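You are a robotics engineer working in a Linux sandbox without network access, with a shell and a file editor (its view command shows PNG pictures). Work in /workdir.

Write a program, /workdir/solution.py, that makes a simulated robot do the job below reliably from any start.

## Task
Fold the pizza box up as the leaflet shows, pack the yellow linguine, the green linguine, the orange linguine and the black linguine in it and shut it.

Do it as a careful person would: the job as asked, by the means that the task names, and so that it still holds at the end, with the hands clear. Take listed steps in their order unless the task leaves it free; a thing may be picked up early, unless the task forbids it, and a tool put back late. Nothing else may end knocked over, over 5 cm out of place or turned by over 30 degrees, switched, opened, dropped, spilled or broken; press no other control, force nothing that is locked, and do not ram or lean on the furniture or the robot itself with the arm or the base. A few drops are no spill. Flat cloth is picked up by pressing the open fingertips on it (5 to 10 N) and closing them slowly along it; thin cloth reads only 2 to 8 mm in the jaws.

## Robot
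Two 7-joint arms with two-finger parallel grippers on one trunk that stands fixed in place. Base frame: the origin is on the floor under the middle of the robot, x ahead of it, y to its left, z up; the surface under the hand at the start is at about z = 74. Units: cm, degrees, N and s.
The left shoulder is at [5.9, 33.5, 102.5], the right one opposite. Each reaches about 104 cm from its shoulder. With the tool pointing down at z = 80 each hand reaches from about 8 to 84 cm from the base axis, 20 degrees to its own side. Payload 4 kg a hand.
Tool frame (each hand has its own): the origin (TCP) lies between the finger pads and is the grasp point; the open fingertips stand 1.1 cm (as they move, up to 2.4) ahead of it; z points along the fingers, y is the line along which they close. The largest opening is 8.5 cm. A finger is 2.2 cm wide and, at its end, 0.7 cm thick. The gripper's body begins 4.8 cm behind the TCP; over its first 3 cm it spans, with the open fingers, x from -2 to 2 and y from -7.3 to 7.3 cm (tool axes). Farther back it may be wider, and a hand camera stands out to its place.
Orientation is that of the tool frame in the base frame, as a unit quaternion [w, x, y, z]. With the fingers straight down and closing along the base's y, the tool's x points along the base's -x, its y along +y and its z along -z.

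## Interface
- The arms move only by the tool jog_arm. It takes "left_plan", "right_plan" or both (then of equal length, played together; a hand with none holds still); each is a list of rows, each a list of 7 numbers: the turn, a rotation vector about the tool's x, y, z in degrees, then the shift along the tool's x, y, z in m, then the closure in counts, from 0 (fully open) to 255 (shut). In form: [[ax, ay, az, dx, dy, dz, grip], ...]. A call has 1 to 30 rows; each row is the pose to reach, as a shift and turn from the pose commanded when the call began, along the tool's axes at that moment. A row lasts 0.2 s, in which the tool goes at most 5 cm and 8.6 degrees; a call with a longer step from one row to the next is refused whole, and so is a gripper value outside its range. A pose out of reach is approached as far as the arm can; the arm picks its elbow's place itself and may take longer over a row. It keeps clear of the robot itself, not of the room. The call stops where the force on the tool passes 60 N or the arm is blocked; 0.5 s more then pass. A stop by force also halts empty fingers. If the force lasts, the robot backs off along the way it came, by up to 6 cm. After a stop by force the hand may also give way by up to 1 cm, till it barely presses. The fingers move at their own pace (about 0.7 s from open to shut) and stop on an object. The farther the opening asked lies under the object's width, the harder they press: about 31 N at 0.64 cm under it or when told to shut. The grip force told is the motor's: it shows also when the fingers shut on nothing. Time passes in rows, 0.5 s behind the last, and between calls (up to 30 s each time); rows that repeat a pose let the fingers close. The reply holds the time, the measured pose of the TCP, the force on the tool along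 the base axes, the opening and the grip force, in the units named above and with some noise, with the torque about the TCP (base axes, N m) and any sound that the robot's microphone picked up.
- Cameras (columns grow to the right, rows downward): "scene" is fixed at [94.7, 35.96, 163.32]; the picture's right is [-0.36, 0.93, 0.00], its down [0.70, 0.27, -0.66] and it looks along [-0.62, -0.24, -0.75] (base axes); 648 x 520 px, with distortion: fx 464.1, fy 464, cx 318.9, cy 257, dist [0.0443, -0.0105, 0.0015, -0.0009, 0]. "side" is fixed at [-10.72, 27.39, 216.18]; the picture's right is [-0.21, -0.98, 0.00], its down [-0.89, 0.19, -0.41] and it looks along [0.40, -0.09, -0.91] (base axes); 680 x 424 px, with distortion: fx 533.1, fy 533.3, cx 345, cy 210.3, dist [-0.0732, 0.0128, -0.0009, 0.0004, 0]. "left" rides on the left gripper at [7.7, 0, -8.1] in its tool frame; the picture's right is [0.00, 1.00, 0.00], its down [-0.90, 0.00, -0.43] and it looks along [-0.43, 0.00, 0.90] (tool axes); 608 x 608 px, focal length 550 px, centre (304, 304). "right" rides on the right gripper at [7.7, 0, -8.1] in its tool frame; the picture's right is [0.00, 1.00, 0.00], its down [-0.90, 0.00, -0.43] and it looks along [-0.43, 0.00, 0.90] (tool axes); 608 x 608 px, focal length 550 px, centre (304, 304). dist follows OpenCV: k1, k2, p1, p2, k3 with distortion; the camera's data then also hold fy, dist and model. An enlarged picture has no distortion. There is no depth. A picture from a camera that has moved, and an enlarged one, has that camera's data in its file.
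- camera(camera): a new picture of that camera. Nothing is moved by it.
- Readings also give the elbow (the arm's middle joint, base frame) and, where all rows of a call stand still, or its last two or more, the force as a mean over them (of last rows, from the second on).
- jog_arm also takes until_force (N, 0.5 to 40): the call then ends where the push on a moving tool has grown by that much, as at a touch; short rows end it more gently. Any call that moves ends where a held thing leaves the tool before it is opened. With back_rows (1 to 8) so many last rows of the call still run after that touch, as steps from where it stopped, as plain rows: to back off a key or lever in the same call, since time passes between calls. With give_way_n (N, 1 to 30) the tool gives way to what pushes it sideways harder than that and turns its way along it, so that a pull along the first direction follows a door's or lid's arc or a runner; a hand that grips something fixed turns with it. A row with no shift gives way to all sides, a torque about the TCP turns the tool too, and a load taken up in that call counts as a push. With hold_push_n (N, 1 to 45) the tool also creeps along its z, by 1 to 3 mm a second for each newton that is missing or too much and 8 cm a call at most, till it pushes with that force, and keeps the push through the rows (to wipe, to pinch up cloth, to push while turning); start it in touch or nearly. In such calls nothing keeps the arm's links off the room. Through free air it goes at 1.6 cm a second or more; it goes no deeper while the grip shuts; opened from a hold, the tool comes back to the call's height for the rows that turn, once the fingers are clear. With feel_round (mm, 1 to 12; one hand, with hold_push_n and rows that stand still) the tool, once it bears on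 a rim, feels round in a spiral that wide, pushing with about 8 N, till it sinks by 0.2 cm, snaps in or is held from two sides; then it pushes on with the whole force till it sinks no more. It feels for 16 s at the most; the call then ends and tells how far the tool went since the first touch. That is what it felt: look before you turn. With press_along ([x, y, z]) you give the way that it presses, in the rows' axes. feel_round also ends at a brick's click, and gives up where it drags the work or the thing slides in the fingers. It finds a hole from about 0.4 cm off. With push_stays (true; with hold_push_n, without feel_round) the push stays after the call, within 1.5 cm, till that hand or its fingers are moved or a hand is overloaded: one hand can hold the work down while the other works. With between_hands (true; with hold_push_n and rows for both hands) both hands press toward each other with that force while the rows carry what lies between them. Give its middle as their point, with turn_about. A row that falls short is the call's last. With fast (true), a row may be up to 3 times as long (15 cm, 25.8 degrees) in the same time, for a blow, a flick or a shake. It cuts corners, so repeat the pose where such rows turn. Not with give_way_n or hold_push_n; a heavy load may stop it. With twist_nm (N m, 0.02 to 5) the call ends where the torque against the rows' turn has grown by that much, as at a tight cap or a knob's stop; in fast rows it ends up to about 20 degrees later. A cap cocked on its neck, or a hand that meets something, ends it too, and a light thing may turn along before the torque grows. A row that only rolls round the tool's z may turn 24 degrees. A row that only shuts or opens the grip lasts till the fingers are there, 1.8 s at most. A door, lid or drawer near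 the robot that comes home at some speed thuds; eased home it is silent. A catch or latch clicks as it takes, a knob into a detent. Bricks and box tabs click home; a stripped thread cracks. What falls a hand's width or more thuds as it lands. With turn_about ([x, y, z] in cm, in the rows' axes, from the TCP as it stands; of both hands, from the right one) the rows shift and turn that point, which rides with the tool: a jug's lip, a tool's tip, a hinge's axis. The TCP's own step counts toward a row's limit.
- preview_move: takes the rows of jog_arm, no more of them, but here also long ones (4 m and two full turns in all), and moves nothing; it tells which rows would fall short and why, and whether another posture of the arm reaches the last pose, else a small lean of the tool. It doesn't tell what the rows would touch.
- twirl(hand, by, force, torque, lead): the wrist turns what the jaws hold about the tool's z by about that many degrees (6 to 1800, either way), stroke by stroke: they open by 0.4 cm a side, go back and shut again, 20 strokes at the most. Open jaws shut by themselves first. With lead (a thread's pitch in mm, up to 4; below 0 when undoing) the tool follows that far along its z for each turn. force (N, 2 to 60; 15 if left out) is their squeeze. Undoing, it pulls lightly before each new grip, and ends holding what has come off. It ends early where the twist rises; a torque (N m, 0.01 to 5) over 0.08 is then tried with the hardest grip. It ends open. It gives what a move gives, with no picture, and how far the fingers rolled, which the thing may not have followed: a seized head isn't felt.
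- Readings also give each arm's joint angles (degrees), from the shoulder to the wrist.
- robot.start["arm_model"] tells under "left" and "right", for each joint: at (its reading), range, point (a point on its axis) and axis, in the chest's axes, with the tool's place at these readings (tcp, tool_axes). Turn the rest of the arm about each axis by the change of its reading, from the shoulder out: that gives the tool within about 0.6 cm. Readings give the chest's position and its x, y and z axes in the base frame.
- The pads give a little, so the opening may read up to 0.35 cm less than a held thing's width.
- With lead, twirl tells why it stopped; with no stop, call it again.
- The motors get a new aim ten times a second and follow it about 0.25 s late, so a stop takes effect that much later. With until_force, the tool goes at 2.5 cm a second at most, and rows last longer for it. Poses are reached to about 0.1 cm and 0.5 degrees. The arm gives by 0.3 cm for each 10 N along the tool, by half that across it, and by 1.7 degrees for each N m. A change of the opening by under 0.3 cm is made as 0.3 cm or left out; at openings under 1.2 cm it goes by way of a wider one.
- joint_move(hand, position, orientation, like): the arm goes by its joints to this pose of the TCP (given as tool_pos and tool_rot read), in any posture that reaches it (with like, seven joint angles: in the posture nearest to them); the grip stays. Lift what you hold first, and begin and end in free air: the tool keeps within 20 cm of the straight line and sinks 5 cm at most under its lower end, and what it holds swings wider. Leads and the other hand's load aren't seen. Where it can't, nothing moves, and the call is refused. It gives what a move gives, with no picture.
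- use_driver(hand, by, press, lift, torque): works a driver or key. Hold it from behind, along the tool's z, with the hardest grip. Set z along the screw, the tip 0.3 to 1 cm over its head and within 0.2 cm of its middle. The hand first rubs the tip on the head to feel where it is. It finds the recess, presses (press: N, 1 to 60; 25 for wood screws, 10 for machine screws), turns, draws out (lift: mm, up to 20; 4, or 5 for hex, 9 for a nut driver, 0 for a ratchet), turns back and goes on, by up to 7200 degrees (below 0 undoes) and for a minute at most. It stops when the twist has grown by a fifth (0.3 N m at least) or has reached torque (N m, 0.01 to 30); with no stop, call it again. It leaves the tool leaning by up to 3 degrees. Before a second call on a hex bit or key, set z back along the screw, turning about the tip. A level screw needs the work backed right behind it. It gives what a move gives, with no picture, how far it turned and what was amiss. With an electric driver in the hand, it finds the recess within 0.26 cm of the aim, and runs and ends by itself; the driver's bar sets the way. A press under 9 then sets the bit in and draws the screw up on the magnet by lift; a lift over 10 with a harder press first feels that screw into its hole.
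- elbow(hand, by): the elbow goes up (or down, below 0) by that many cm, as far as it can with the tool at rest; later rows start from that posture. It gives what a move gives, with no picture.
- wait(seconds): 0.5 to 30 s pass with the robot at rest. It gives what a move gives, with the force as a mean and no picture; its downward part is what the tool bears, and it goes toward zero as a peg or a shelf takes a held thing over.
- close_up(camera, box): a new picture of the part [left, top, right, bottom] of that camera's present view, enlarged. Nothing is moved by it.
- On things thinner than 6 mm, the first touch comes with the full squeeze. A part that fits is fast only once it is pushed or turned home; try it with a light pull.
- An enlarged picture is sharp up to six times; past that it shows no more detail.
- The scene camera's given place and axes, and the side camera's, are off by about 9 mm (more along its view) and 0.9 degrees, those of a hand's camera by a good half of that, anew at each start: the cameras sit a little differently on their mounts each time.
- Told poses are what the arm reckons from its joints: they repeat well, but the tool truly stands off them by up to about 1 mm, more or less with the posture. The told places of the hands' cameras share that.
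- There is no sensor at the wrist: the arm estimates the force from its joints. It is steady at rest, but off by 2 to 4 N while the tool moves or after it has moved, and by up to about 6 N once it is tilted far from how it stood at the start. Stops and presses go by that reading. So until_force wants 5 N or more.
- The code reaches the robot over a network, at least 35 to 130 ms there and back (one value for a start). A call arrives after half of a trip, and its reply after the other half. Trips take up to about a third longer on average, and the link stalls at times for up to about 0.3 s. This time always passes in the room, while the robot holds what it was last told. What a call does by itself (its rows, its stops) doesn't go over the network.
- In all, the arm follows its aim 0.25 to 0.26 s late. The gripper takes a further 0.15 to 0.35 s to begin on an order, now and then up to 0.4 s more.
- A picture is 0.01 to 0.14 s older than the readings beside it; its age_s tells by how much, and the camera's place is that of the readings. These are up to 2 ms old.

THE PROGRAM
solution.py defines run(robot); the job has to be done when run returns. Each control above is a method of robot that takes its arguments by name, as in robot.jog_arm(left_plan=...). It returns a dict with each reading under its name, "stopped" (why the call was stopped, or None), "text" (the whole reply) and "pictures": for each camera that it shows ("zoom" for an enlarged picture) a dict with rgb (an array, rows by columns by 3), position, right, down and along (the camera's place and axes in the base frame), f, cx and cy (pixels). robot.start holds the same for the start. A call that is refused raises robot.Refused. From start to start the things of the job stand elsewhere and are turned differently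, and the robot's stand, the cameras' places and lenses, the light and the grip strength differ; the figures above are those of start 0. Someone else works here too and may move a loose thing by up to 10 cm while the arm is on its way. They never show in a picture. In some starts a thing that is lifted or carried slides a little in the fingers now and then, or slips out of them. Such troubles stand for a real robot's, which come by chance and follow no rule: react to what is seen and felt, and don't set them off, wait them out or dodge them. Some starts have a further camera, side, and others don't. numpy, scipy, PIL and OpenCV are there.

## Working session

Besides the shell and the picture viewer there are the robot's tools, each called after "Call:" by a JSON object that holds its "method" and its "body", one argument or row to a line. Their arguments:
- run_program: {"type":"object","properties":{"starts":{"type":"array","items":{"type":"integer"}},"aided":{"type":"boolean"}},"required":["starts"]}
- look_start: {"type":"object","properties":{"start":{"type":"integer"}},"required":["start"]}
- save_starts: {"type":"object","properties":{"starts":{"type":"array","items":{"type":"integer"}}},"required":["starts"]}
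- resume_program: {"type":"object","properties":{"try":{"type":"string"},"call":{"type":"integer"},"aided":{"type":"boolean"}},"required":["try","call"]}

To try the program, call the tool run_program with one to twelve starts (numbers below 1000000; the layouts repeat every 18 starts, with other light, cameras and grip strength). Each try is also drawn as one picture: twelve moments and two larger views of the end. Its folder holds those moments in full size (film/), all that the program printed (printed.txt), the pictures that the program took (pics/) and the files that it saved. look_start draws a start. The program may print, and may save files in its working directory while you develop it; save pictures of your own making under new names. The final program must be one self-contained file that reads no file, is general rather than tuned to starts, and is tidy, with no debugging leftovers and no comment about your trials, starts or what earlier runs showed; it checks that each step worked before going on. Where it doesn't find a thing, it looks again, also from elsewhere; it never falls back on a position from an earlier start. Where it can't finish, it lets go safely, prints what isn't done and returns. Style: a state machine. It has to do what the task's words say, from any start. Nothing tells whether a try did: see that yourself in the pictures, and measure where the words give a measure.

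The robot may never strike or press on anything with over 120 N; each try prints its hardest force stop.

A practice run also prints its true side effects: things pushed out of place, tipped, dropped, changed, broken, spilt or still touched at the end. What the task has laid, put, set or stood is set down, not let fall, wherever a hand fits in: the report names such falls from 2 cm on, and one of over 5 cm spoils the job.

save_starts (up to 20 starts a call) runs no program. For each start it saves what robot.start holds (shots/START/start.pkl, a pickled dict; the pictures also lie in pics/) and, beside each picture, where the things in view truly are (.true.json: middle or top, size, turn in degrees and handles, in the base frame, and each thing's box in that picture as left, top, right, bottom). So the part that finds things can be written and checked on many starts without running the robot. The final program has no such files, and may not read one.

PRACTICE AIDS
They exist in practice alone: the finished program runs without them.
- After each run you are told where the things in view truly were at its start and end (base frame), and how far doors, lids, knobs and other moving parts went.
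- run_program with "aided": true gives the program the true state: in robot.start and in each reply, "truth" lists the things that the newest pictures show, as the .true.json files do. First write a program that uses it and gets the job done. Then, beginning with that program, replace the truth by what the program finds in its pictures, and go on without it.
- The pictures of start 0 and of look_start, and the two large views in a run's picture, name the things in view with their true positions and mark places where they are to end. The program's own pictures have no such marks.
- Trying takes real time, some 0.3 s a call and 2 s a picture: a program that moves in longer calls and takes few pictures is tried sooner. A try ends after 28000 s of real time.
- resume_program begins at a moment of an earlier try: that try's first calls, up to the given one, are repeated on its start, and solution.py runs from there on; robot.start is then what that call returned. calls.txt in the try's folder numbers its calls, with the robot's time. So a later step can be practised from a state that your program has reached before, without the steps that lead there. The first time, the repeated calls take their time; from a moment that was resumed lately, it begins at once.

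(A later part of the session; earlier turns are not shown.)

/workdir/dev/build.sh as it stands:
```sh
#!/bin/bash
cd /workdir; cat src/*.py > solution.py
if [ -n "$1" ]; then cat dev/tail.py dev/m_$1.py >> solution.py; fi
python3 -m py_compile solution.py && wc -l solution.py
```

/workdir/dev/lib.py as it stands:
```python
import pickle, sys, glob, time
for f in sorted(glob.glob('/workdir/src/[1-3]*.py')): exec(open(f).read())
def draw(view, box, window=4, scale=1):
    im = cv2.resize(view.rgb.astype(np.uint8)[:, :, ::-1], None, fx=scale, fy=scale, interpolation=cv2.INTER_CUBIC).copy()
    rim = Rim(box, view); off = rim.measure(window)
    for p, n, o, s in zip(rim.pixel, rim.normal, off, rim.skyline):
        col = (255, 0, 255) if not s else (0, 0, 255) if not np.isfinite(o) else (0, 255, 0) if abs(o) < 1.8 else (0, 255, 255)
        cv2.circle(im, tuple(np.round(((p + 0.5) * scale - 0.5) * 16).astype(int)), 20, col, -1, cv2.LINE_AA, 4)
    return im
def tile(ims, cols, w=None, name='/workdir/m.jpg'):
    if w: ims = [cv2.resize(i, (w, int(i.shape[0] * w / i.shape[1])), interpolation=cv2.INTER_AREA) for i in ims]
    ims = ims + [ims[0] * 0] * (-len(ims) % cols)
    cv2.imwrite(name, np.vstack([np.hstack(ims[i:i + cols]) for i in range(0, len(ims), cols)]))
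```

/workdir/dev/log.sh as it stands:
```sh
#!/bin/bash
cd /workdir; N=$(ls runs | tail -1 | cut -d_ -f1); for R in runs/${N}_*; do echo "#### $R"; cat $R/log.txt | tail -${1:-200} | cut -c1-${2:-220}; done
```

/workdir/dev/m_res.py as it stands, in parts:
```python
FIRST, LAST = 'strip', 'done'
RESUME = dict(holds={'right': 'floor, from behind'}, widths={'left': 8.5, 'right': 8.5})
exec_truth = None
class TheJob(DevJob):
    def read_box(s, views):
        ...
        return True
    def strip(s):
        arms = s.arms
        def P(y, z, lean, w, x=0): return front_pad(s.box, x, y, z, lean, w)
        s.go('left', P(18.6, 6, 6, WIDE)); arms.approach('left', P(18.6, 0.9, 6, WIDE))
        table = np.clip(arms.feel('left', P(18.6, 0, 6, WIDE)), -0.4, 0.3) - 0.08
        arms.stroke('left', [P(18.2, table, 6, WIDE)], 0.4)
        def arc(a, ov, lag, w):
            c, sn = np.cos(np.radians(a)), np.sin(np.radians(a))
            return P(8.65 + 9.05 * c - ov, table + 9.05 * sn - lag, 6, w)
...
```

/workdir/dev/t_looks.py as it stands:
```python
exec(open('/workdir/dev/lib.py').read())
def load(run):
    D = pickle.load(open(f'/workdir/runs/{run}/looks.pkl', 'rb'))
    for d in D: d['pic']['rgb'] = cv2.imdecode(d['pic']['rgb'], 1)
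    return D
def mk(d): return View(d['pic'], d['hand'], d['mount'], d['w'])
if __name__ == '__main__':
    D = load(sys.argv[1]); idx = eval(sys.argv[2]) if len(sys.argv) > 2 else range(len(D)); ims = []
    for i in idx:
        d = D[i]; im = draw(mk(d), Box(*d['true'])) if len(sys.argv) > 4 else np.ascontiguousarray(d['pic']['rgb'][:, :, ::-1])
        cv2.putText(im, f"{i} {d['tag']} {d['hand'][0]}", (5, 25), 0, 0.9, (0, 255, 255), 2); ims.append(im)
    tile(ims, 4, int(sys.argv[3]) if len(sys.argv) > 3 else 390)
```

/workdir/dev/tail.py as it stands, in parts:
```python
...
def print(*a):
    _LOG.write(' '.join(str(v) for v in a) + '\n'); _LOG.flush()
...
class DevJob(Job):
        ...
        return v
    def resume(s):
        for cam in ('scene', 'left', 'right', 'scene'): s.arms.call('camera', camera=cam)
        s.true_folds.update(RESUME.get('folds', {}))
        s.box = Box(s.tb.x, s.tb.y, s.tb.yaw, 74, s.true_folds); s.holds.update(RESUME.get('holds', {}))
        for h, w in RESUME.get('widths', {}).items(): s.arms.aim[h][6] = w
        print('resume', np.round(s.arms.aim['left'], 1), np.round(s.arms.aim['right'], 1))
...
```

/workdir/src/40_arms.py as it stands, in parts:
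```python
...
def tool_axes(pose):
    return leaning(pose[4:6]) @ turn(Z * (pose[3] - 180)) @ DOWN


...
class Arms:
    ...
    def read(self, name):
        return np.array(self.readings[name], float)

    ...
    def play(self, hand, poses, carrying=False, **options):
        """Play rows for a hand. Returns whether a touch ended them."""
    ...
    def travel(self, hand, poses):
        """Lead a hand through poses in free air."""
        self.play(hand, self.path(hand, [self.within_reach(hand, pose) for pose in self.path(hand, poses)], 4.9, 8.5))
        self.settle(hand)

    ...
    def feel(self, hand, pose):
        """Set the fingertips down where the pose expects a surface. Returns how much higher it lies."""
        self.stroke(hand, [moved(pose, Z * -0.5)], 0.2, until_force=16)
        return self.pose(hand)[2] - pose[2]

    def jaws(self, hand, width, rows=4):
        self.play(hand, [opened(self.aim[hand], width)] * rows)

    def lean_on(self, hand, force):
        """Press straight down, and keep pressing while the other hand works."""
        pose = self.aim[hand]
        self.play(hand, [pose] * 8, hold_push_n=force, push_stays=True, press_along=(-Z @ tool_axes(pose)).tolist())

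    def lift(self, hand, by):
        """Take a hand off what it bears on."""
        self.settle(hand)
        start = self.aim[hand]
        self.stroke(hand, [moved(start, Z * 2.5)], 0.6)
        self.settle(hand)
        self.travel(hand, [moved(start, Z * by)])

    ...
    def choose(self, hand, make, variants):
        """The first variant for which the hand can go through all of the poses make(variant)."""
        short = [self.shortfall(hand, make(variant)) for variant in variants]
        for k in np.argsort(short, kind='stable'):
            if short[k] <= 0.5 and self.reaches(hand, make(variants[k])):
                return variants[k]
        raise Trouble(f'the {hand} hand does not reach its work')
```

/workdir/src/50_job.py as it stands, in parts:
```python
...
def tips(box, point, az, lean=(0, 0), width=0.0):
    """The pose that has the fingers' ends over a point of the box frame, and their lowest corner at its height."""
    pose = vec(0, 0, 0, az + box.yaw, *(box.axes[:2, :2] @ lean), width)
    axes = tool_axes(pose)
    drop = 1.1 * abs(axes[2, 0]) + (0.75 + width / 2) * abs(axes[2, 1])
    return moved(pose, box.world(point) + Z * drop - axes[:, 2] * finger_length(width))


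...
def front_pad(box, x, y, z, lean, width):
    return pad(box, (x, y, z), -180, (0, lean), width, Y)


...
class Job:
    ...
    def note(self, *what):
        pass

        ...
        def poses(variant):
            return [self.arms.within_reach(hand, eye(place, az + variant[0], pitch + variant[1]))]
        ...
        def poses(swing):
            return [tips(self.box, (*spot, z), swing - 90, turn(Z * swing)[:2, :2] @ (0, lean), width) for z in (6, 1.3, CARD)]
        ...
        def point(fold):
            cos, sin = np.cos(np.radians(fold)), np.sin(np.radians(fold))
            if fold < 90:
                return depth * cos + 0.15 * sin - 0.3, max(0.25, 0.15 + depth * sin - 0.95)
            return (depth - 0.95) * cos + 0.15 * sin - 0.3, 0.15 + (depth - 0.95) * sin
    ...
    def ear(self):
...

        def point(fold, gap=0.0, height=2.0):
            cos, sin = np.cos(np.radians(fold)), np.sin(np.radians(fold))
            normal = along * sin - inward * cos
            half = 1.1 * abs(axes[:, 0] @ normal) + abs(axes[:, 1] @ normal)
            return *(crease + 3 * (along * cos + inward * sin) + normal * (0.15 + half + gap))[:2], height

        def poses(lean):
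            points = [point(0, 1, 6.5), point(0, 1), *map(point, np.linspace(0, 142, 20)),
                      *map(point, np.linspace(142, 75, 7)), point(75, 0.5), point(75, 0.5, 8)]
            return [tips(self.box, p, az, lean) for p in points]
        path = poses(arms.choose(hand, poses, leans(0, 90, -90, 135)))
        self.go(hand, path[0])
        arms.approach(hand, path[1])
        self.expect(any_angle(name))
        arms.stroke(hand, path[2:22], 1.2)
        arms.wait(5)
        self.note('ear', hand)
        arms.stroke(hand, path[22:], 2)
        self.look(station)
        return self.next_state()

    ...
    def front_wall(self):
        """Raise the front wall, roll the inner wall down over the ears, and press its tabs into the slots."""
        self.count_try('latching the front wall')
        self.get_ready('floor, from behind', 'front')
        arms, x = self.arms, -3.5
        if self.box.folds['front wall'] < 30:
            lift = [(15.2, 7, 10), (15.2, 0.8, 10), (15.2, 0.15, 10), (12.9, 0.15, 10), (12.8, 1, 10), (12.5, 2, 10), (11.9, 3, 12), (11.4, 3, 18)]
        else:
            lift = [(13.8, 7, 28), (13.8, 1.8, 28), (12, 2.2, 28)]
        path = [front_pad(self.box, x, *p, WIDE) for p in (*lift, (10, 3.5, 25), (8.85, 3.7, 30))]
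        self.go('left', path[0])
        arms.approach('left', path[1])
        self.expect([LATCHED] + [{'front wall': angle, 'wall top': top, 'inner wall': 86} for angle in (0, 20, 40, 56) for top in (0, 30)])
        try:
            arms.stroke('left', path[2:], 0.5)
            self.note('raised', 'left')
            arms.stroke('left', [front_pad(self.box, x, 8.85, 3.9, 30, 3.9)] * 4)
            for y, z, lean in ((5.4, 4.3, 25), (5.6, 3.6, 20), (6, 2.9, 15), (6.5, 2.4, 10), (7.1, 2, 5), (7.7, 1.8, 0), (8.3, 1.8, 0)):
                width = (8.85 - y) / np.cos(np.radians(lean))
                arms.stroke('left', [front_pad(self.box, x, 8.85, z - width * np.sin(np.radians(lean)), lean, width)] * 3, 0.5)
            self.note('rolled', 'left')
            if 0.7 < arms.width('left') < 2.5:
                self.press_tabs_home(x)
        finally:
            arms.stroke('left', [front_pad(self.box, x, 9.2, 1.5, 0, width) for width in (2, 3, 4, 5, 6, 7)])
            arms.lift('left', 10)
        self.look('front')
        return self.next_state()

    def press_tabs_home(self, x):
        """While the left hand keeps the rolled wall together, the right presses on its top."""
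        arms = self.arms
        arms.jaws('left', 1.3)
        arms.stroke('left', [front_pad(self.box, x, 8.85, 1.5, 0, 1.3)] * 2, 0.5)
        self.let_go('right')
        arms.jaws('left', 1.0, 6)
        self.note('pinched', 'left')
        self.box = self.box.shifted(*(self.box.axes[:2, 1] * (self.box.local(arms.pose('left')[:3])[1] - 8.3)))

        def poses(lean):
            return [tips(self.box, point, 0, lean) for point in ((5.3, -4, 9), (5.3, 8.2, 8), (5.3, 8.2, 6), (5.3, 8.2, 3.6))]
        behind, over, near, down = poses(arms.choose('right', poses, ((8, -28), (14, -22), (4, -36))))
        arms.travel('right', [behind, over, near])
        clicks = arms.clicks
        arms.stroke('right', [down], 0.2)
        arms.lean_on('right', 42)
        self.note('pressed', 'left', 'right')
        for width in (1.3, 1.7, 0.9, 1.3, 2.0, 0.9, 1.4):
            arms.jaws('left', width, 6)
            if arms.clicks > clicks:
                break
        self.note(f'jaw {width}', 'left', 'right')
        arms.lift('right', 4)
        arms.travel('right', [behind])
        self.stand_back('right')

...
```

Call:
{"method": "resume_program", "body": {
  "try": "051_start41",
  "call": 251,
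  "aided": true
}}

```text
start 41: the program ran to its end; ended at 425 s after 36 calls; force stops 0; side effects: pizza box is still touched; picture: runs/053_start41/film.png
truly, at the start (base frame, cm): pizza box middle [62.4, -21.8, 74.1], turned 157.0 degrees; linguine middle [59.4, 15.5, 76.5], turned -167.0 degrees; pizza box inside top [62.4, -22.0, 74.3], turned 157.0 degrees; linguine middle [51.0, 13.5, 76.5], turned -97.0 degrees; linguine middle [61.5, 6.5, 76.5], turned -27.0 degrees; linguine middle [53.1, 4.6, 76.5], turned 43.0 degrees; pizza box right side middle [52.9, -17.8, 74.1], turned to 0.0 degrees (shut 90.0, open 0.0); pizza box right back ear middle [48.8, -27.8, 74.1], turned to 0.0 degrees (shut 90.0, open 0.0); pasta nest board middle [56.2, 10.0, 74.5], turned 13.0 degrees; pizza box back wall middle [58.2, -31.8, 74.1], turned to -0.0 degrees (shut 90.0, open 0.0); pizza box right front ear middle [57.2, -7.7, 74.1], turned to -0.0 degrees (shut 90.0, open 0.0); press piston middle [65.5, 32.5, 75.4], turned 90.0 degrees; pizza box right lid wing middle [45.5, -38.0, 74.1], turned to 0.0 degrees (shut 90.0, open 0.0); pizza box front wall middle [66.6, -11.9, 74.1], turned to -0.0 degrees (shut 90.0, open 0.0); thumb nut middle [73.5, 25.0, 77.3], turned 90.0 degrees; thumb nut middle [73.5, 31.0, 77.3], turned 90.0 degrees
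truly, at the end (base frame, cm): pizza box middle [50.2, -22.3, 74.1], turned 180.0 degrees; linguine middle [59.4, 15.5, 76.5], turned -167.0 degrees; pizza box inside top [50.2, -22.5, 74.3], turned 180.0 degrees; linguine middle [51.0, 13.5, 76.5], turned -97.0 degrees; linguine middle [61.5, 6.5, 76.5], turned -27.0 degrees; linguine middle [53.1, 4.6, 76.5], turned 43.0 degrees; pizza box back wall middle [50.1, -33.2, 74.1], turned to 0.4 degrees (shut 90.0, open 0.0); pizza box left back ear middle [56.6, -31.0, 76.9], turned to 82.4 degrees (shut 90.0, open 0.0); pizza box right back ear middle [43.8, -30.9, 76.8], turned to 84.3 degrees (shut 90.0, open 0.0); pizza box left side middle [58.9, -22.4, 76.2], turned to 74.0 degrees (shut 90.0, open 0.0); pizza box right side middle [41.5, -22.3, 76.2], turned to 74.9 degrees (shut 90.0, open 0.0); pizza box left front ear middle [56.4, -13.6, 77.0], turned to 81.4 degrees (shut 90.0, open 0.0); pizza box right front ear middle [44.1, -13.6, 76.9], turned to 81.5 degrees (shut 90.0, open 0.0); pizza box front wall middle [50.2, -11.5, 74.1], turned to -0.0 degrees (shut 90.0, open 0.0); pizza box wall top middle [50.2, -9.0, 74.2], turned to 3.7 degrees (shut 90.0, open 0.0); pizza box lid middle [50.1, -43.5, 74.2], turned to -0.4 degrees (shut 90.0, open 0.0)
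truly, parts that move: pizza box right side turns from 90 (shut) to 0 (open) degrees: 0 at the start, 0 to 75 on the way, 74.9 at the end; pizza box right back ear turns from 90 (shut) to 0 (open) degrees: 0 at the start, 0 to 84.4 on the way, 84.3 at the end; pizza box back wall turns from 90 (shut) to 0 (open) degrees: -0 at the start, -0 to 0.4 on the way, 0.4 at the end; pizza box right front ear turns from 90 (shut) to 0 (open) degrees: -0 at the start, -0 to 81.5 on the way, 81.5 at the end; pizza box right lid wing turns from 90 (shut) to 0 (open) degrees: 0 at the start, 0 to 0 on the way, 0 at the end; pizza box front wall turns from 90 (shut) to 0 (open) degrees: -0 at the start, -0 to 11.8 on the way, -0 at the end; pizza box left back ear turns from 90 (shut) to 0 (open) degrees: 82.5 at the start, 82.4 to 82.5 on the way, 82.4 at the end; pizza box left side turns from 90 (shut) to 0 (open) degrees: 74.1 at the start, 74 to 74.1 on the way, 74 at the end
```

```bash
cd /workdir && dev/log.sh 40 200
```

```text
#### runs/053_start41
resume [ 46.1 -10.8  95.4 -90.5   0.2  25.6   8.5] [ 50.2 -25.9  75.6 -90.3   0.1 -28.    8.5]
== strip #4 [ 50.1 -22.4  -0.3] J [ 32.  33.  -8.  85. -21.  48.  65.] [-14.  47.  -6. 106. -40.  38. -47.]
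crack 24 #9 t=377 FS=74 NS=75 FFE=82 NFE=82 FBE=82 NBE=84 FW=12 WT=13 IW=11 |l [0.1,13.3,3.8] F[1,8,2] w6.67 f4
crack 32 #10 t=379 WT=3 |l [0.0,12.1,5.1] F[2,1,0] w6.51 f0
crack 38 #11 t=381  |l [-0.0,11.4,5.8] F[1,-1,1] w6.51 f0
crack 41 #12 t=382  |l [-0.1,11.1,6.1] F[2,-1,0] w6.51 f0
crack 44 #13 t=383  |l [0.0,10.7,6.5] F[3,-1,1] w6.51 f0
let go #14 t=385  |l [-0.1,15.6,6.9] F[2,0,1] w6.51 f0
down #15 t=387  |l [-0.0,15.2,0.4] F[1,-1,2] w6.51 f0
up 25 #16 t=391  |l [-0.1,12.9,4.2] F[1,-1,1] w6.51 f0
up 40 #17 t=392  |l [0.0,11.7,6.2] F[3,-1,1] w6.51 f0
up 55 #18 t=395  |l [0.0,10.5,7.6] F[1,-1,2] w6.05 f0
up 70 #19 t=397  |l [0.0,9.4,7.9] F[1,0,1] w4.51 f0
up 90 #20 t=399  |l [-0.0,7.3,8.2] F[3,0,2] w2.51 f0
over 30 #21 t=401  |l [-0.0,5.6,7.9] F[-1,0,1] w2.51 f0
over 60 #22 t=403  |l [-0.0,4.1,6.6] F[2,0,1] w2.51 f0
over 90 #23 t=405  |l [0.0,3.5,4.9] F[3,-2,0] w2.51 f0
down 20 #25 t=408  |l [-0.0,4.5,3.6] F[4,-1,2] w0.0 f24
down 40 #26 t=410  |l [0.0,4.9,2.6] F[3,-1,2] w0.0 f24
down 60 #27 t=411  |l [0.0,5.7,2.0] F[1,-2,1] w0.0 f24
released #29 t=420  |l [-0.0,3.0,10.0] F[1,0,-1] w0.0 f23
look #36 t=425 
end #36 t=425 FS=74 NS=75 FFE=81 NFE=82 FBE=82 NBE=84 WT=4
```

```bash
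cd /workdir
python3 - <<'E'
s=open('src/50_job.py').read()
s=s.replace("(*lift, (10, 3.5, 25), (8.85, 3.7, 30))]","(*lift, (10, 3.6, 28), (8.8, 4, 35))]")
s=s.replace("[front_pad(self.box, x, 8.85, 3.9, 30, 3.9)] * 4)","[front_pad(self.box, x, 8.8, 4, 35, 3.7)] * 4)")
s=s.replace("((5.4, 4.3, 25), (5.6, 3.6, 20), (6, 2.9, 15), (6.5, 2.4, 10), (7.1, 2, 5), (7.7, 1.8, 0), (8.3, 1.8, 0))","((5.6, 4.6, 25), (5.7, 3.6, 18), (6, 2.8, 10), (6.5, 2.2, 5), (7.1, 1.6, 0), (7.7, 1.1, 0), (8.3, 0.9, 0))")
a=s.index("        def poses(lean):\n            return [tips(self.box, point, 0, lean)"); b=s.index("        arms.lift('right', 4)")
s=s[:a]+'''        def poses(lean):
            return [tips(self.box, point, -90, lean) for point in ((5.3, -4, 9), (5.3, 8.25, 8), (5.3, 8.25, 6), (5.3, 8.25, 4.4))]
        behind, over, near, down = poses(arms.choose('right', poses, ((22, -8), (18, -16), (12, -24))))
        arms.travel('right', [behind, over, near])
        clicks = arms.clicks
        arms.feel('right', down)
        arms.lean_on('right', 42)
        self.note('pressed', 'left', 'right')
        for width in (1.3, 1.7, 0.9, 1.3, 2.0, 0.9, 1.4):
            if arms.clicks >= clicks + 2:
                break
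            arms.jaws('left', width, 6)
            self.note(f'jaw {width}', 'left', 'right')
'''+s[b:]
# ears: push low while the crease breaks
s=s.replace("def point(fold, gap=0.0, height=2.0):","def point(fold, gap=0.0, height=None):")
s=s.replace("normal * (0.15 + half + gap))[:2], height","normal * (0.15 + half + gap))[:2], height or np.interp(fold, (45, 100), (1, 2))")
open('src/50_job.py','w').write(s)
s=open('src/40_arms.py').read()
s=s.replace('''        pose = self.aim[hand]
        self.play(hand, [pose] * 8, hold_push_n=force, push_stays=True, press_along=(-Z @ tool_axes(pose)).tolist())
''','''        down = (-Z @ tool_axes(self.aim[hand])).tolist()
        try:
            self.play(hand, [self.aim[hand]] * 8, hold_push_n=force, push_stays=True, press_along=down)
        except Trouble:
            self.play(hand, [self.aim[hand]] * 8, hold_push_n=0.8 * force, push_stays=True, press_along=down)
''')
open('src/40_arms.py','w').write(s)
s=open('dev/m_res.py').read()
s=s[:s.index("    def strip(s)")].replace("'strip', 'done'","'front_wall', 'back_wall'").replace("exec_truth = None\n","")
s+='''    def resume(s):
        super().resume(); s.calibrated = True; s.work_place = s.box; s.looked_from = RESUME.get('looked')
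'''
s=s.replace("RESUME = dict(","RESUME = dict(looked='front', folds={'inner wall': 91, 'near back ear': 84, 'far back ear': 83}, ")
open('dev/m_res.py','w').write(s)
E
python3 dev/mock.py 5; python3 dev/mock.py 3 | grep -E "front_wall|FAIL"; dev/build.sh res
```

```text
    find {'arm': 30.3, 'hand': 15.0, 'j7': 151.5, 'j3': 39.6, 'j5': 21.2, 'far': 0.0, 'low': 36.1}
    calibrate {'arm': 32.0, 'hand': 20.0, 'j7': 115.2, 'j3': 33.3, 'j5': 20.6, 'far': 2.8, 'low': 16.5}
    side {'arm': 16.0, 'hand': 0.4, 'j7': 175.0, 'j3': 58.4, 'j5': 71.3, 'far': 16.4, 'low': 2.4}
    place {'arm': 22.5, 'hand': 5.3, 'j7': 111.9, 'j3': 54.2, 'j5': 50.6, 'far': 16.8, 'low': 2.9}
    ear {'arm': 19.4, 'hand': 3.5, 'j7': 135.8, 'j3': 61.0, 'j5': 83.2, 'far': 15.9, 'low': 2.4}
    inner_wall {'arm': 22.2, 'hand': 6.9, 'j7': 154.3, 'j3': 22.9, 'j5': 30.1, 'far': 4.5, 'low': 3.7}
    front_wall {'arm': 17.5, 'hand': 1.1, 'j7': 143.3, 'j3': 37.9, 'j5': 33.5, 'far': 4.5, 'low': 4.1}
    lid_edge {'arm': 19.5, 'hand': 0.7, 'j7': 96.3, 'j3': 22.2, 'j5': 58.7, 'far': 15.2, 'low': 2.4}
    back_wall {'arm': 22.2, 'hand': 4.0, 'j7': 162.6, 'j3': 55.4, 'j5': 60.5, 'far': 6.3, 'low': 1.7}
    pack {'arm': 28.4, 'hand': 19.2, 'j7': 97.4, 'j3': 38.5, 'j5': 29.5, 'far': 8.2, 'low': 5.4}
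    shut {'arm': 31.0, 'hand': 2.4, 'j7': 160.9, 'j3': 67.2, 'j5': 59.4, 'far': 4.2, 'low': 6.4}
    finish {'arm': 39.8, 'hand': 20.0, 'j7': 140.5, 'j3': 56.9, 'j5': 22.6, 'far': 0.0, 'low': 23.4}
13 (34.5, -23, 0) (39, -20, 0) arm 16.0 side; hand 0.4 side; far 16.8 place; low 1.7 back_wall; j7 175.0 side; j3 67.2 shut; j5 83.2 ear 
    front_wall {'arm': 17.5, 'hand': 1.1, 'j7': 151.2, 'j3': 35.1, 'j5': 26.7, 'far': 4.5, 'low': 4.1}
5 (62.4, -21.8, -23) (51, -23, 0) arm 17.5 front_wall; hand 0.7 lid_edge; far 16.4 side; low 1.7 back_wall; j7 153.5 inner_wall; j3 69.0 find; j5 56.9 shut 
1375 solution.py
```

Call:
{"method": "resume_program", "body": {
  "try": "051_start41",
  "call": 276,
  "aided": true
}}

```text
start 41: the program ran to its end; ended at 761 s after 235 calls; force stops 0; side effects: pizza box lid is still touched; picture: runs/054_start41/film.png
truly, at the start (base frame, cm): pizza box middle [62.4, -21.8, 74.1], turned 157.0 degrees; linguine middle [59.4, 15.5, 76.5], turned -167.0 degrees; pizza box inside top [62.4, -22.0, 74.3], turned 157.0 degrees; linguine middle [51.0, 13.5, 76.5], turned -97.0 degrees; linguine middle [61.5, 6.5, 76.5], turned -27.0 degrees; linguine middle [53.1, 4.6, 76.5], turned 43.0 degrees; pizza box right side middle [52.9, -17.8, 74.1], turned to 0.0 degrees (shut 90.0, open 0.0); pizza box right back ear middle [48.8, -27.8, 74.1], turned to 0.0 degrees (shut 90.0, open 0.0); pasta nest board middle [56.2, 10.0, 74.5], turned 13.0 degrees; pizza box back wall middle [58.2, -31.8, 74.1], turned to -0.0 degrees (shut 90.0, open 0.0); pizza box right front ear middle [57.2, -7.7, 74.1], turned to -0.0 degrees (shut 90.0, open 0.0); press piston middle [65.5, 32.5, 75.4], turned 90.0 degrees; pizza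 box right lid wing middle [45.5, -38.0, 74.1], turned to 0.0 degrees (shut 90.0, open 0.0); pizza box front wall middle [66.6, -11.9, 74.1], turned to -0.0 degrees (shut 90.0, open 0.0); thumb nut middle [73.5, 25.0, 77.3], turned 90.0 degrees; thumb nut middle [73.5, 31.0, 77.3], turned 90.0 degrees
truly, at the end (base frame, cm): pizza box middle [51.0, -24.0, 74.2], turned 179.0 degrees; linguine middle [59.4, 15.5, 76.5], turned -167.0 degrees; pizza box inside top [50.9, -24.1, 74.3], turned 179.0 degrees; linguine middle [51.0, 13.5, 76.5], turned -97.0 degrees; linguine middle [61.5, 6.5, 76.5], turned -27.0 degrees; linguine middle [53.1, 4.6, 76.5], turned 43.0 degrees; pizza box lid middle [50.6, -45.1, 74.1], turned to 0.2 degrees (shut 90.0, open 0.0); pizza box back wall middle [50.8, -34.8, 74.1], turned to -0.2 degrees (shut 90.0, open 0.0); pizza box left lid wing middle [58.4, -45.5, 75.8], turned to 87.9 degrees (shut 90.0, open 0.0); pizza box right lid wing middle [42.8, -45.3, 75.8], turned to 84.3 degrees (shut 90.0, open 0.0); pizza box left back ear middle [56.6, -32.7, 76.3], turned to 82.2 degrees (shut 90.0, open 0.0); pizza box right back ear middle [45.1, -32.5, 76.3], turned to 84.1 degrees (shut 90.0, open 0.0); pizza box lid flap middle [50.5, -53.6, 75.8], turned to 78.7 degrees (shut 90.0, open 0.0); pizza box left side middle [59.1, -24.1, 76.3], turned to 89.0 degrees (shut 90.0, open 0.0); pizza box right side middle [42.8, -23.9, 76.3], turned to 89.6 degrees (shut 90.0, open 0.0); pizza box inner wall middle [51.1, -16.0, 76.3], turned to 90.3 degrees (shut 90.0, open 0.0)
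truly, parts that move: pizza box right side turns from 90 (shut) to 0 (open) degrees: 0 at the start, 0 to 89.9 on the way, 89.6 at the end; pizza box right back ear turns from 90 (shut) to 0 (open) degrees: 0 at the start, 0 to 84.4 on the way, 84.1 at the end; pizza box back wall turns from 90 (shut) to 0 (open) degrees: -0 at the start, -1.2 to 0.4 on the way, -0.2 at the end; pizza box right front ear turns from 90 (shut) to 0 (open) degrees: -0 at the start, -0 to 99.3 on the way, 89.5 at the end; pizza box right lid wing turns from 90 (shut) to 0 (open) degrees: 0 at the start, 0 to 144.8 on the way, 84.3 at the end; pizza box front wall turns from 90 (shut) to 0 (open) degrees: -0 at the start, -0.2 to 92.4 on the way, 89.3 at the end; pizza box left back ear turns from 90 (shut) to 0 (open) degrees: 82.5 at the start, 82.2 to 82.5 on the way, 82.2 at the end; pizza box left side turns from 90 (shut) to 0 (open) degrees: 74.1 at the start, 74 to 89.2 on the way, 89 at the end
```

```bash
cd /workdir && dev/log.sh 60 200
```

```text
#### runs/054_start41
resume [ 46.2 -11.1  95.4 -90.2   0.2  25.3   8.5] [ 50.3 -26.1  75.6 -90.6  -0.1 -27.8   8.5]
== front_wall #4 [ 50.2 -22.5  -0.5] J [ 34.  33.  -6.  84. -22.  49.  65.] [-14.  47.  -5. 106. -40.  38. -47.]
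raised #7 t=424 FS=74 NS=74 FFE=90 NFE=88 FBE=82 NBE=84 FW=83 IW=87 |l [-3.4,6.4,5.9] F[1,4,2] w6.59 f2
rolled #15 t=436 FS=86 NS=86 FW=90 WT=27 IW=126 |l [-3.3,7.9,2.8] F[-2,-1,24] w1.65 f27
pinched #20 t=444 WT=45 IW=123 |l [-3.2,8.1,2.1] F[0,1,9] w1.32 f9
  TXT heard: click, click
pressed #25 t=453 FS=89 NS=89 WT=91 IW=90 |l [-3.3,8.6,1.7] F[3,0,0] w1.0 f2 |r [5.4,8.3,4.5] F[-8,-5,37] w0.0 f25
look #39 t=470 
== lid_edge #39 [ 50.5 -22.5  -0.3] J [ 29.  42.  -6.  68. -20.  58.  66.] [-22.  32.  18.  76.  -9.  74. -51.]
  STOP stopped in row 8 (left hand): the arm was blocked (hand on something outside); the commanded pose is now the measured one
look #53 t=488 
cracked -0.10 [0. 0.] #58 t=502  |r [-4.8,-23.4,2.8] F[-2,2,1] w6.51 f0
look #68 t=509 
== lid_edge #68 [ 51.7 -23.6   0.6] J [ 42.  79. -20.  42. -31.  29.  73.] [  4.  32.  22.  86.   1.  61. -77.]
cracked -0.10 [0. 0.] #73 t=521 NWg=50 |r [-5.7,-23.6,2.9] F[-15,-2,9] w6.83 f10
look #83 t=529 NWg=21
  STOP stopped in row 8 (left hand): the arm was blocked; the commanded pose is now the measured one
look #102 t=553 
bent #107 t=570 NWg=145 |r [-3.1,-23.5,2.0] F[-3,2,4] w4.35 f2
look #117 t=578 NWg=84
== place #117 [ 52.  -24.3   1.4] J [ 42.  81. -21.  37. -29.  32.  70.] [  4.  33.  24.  84.  -1.  62. -73.]
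slid #126 t=596  |r [-8.2,0.1,2.1] F[-1,1,1] w0.27 f27
look #137 t=605 
== lid_edge #137 [ 50.2 -22.2  -0.7] J [39. 39.  2. 63. -1. 78. 51.] [ 20.  28.  24.  86.  -4.  67. -88.]
  STOP stopped in row 8 (left hand): the arm was blocked (hand on something outside); the commanded pose is now the measured one
look #154 t=629 
cracked -0.11 [0. 0.] #159 t=641 FWg=60 |r [5.5,-23.8,3.4] F[9,-1,6] w6.72 f5
look #167 t=646 FWg=27
  STOP stopped in row 8 (left hand): the arm was blocked; the commanded pose is now the measured one
look #183 t=667 
bent #188 t=684 FWg=142 |r [3.4,-23.5,2.0] F[1,2,5] w4.35 f1
look #196 t=690 FWg=82
== lid_edge #196 [ 50.9 -23.9  -0.9] J [ 40.  80. -27.  41. -21.  31.  70.] [ -2.  21.  14. 103.   9.  54. -82.]
bent #201 t=706 FWg=148 |r [3.3,-23.5,1.8] F[2,0,4] w4.35 f2
look #209 t=713 FWg=88
== lid_edge #209 [ 50.9 -24.   -0.7] J [ 40.  80. -27.  41. -21.  31.  70.] [ -2.  21.  14. 102.   9.  54. -81.]
cracked -0.14 [0. 0.] #214 t=727 F=68 |r [0.1,-27.1,3.5] F[-2,-8,13] w6.75 f7
look #222 t=734 F=31
bent #227 t=752 F=136 |r [0.0,-25.1,2.3] F[-1,-3,1] w4.35 f1
look #235 t=761 F=79
end #235 t=761 FS=89 NS=90 FFE=90 NFE=90 FBE=82 NBE=84 FW=89 WT=89 IW=90 FWg=88 NWg=84 F=79
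```

```bash
cd /workdir
python3 - <<'E'
exec(open('/workdir/dev/t_looks.py').read().split("if __name__")[0])
for run in ('051_start36','051_start41'):
    D=load(run)
    print(run, ' '.join(f"{i}:{d['tag'][:5]}" for i,d in enumerate(D) if 'n' in d or d['tag']=='pack'))
E
python3 dev/t_looks.py 051_start36 "[25,27,29,39,43,47,49,51,57,61,67,75,77,79,89,93]" 380
```

```text
051_start36 13:side 15:side 17:side 19:side 21:place 23:side 25:side 27:side 29:side 31:ear 33:ear 35:place 37:ear 39:ear 41:ear 43:ear 45:ear 47:ear 49:inner 51:inner 53:front 55:place 57:lid_e 59:lid_e 61:lid_e 63:lid_e 65:lid_e 67:lid_e 69:lid_e 71:lid_e 73:lid_e 75:lid_e 77:back_ 79:back_ 80:pack 81:pack 82:pack 83:pack 84:pack 85:pack 86:pack 87:pack 88:pack 89:pack 90:pack 91:pack 92:pack 93:pack 94:pack 95:pack 97:shut 99:shut 101:shut 103:shut 105:shut
051_start41 13:side 15:side 17:side 19:side 21:place 23:side 25:side 27:side 29:side 31:ear 33:ear 35:ear 37:ear 39:ear 41:ear 43:inner 45:inner 47:front 49:front 51:place 53:front 55:front 57:place
```

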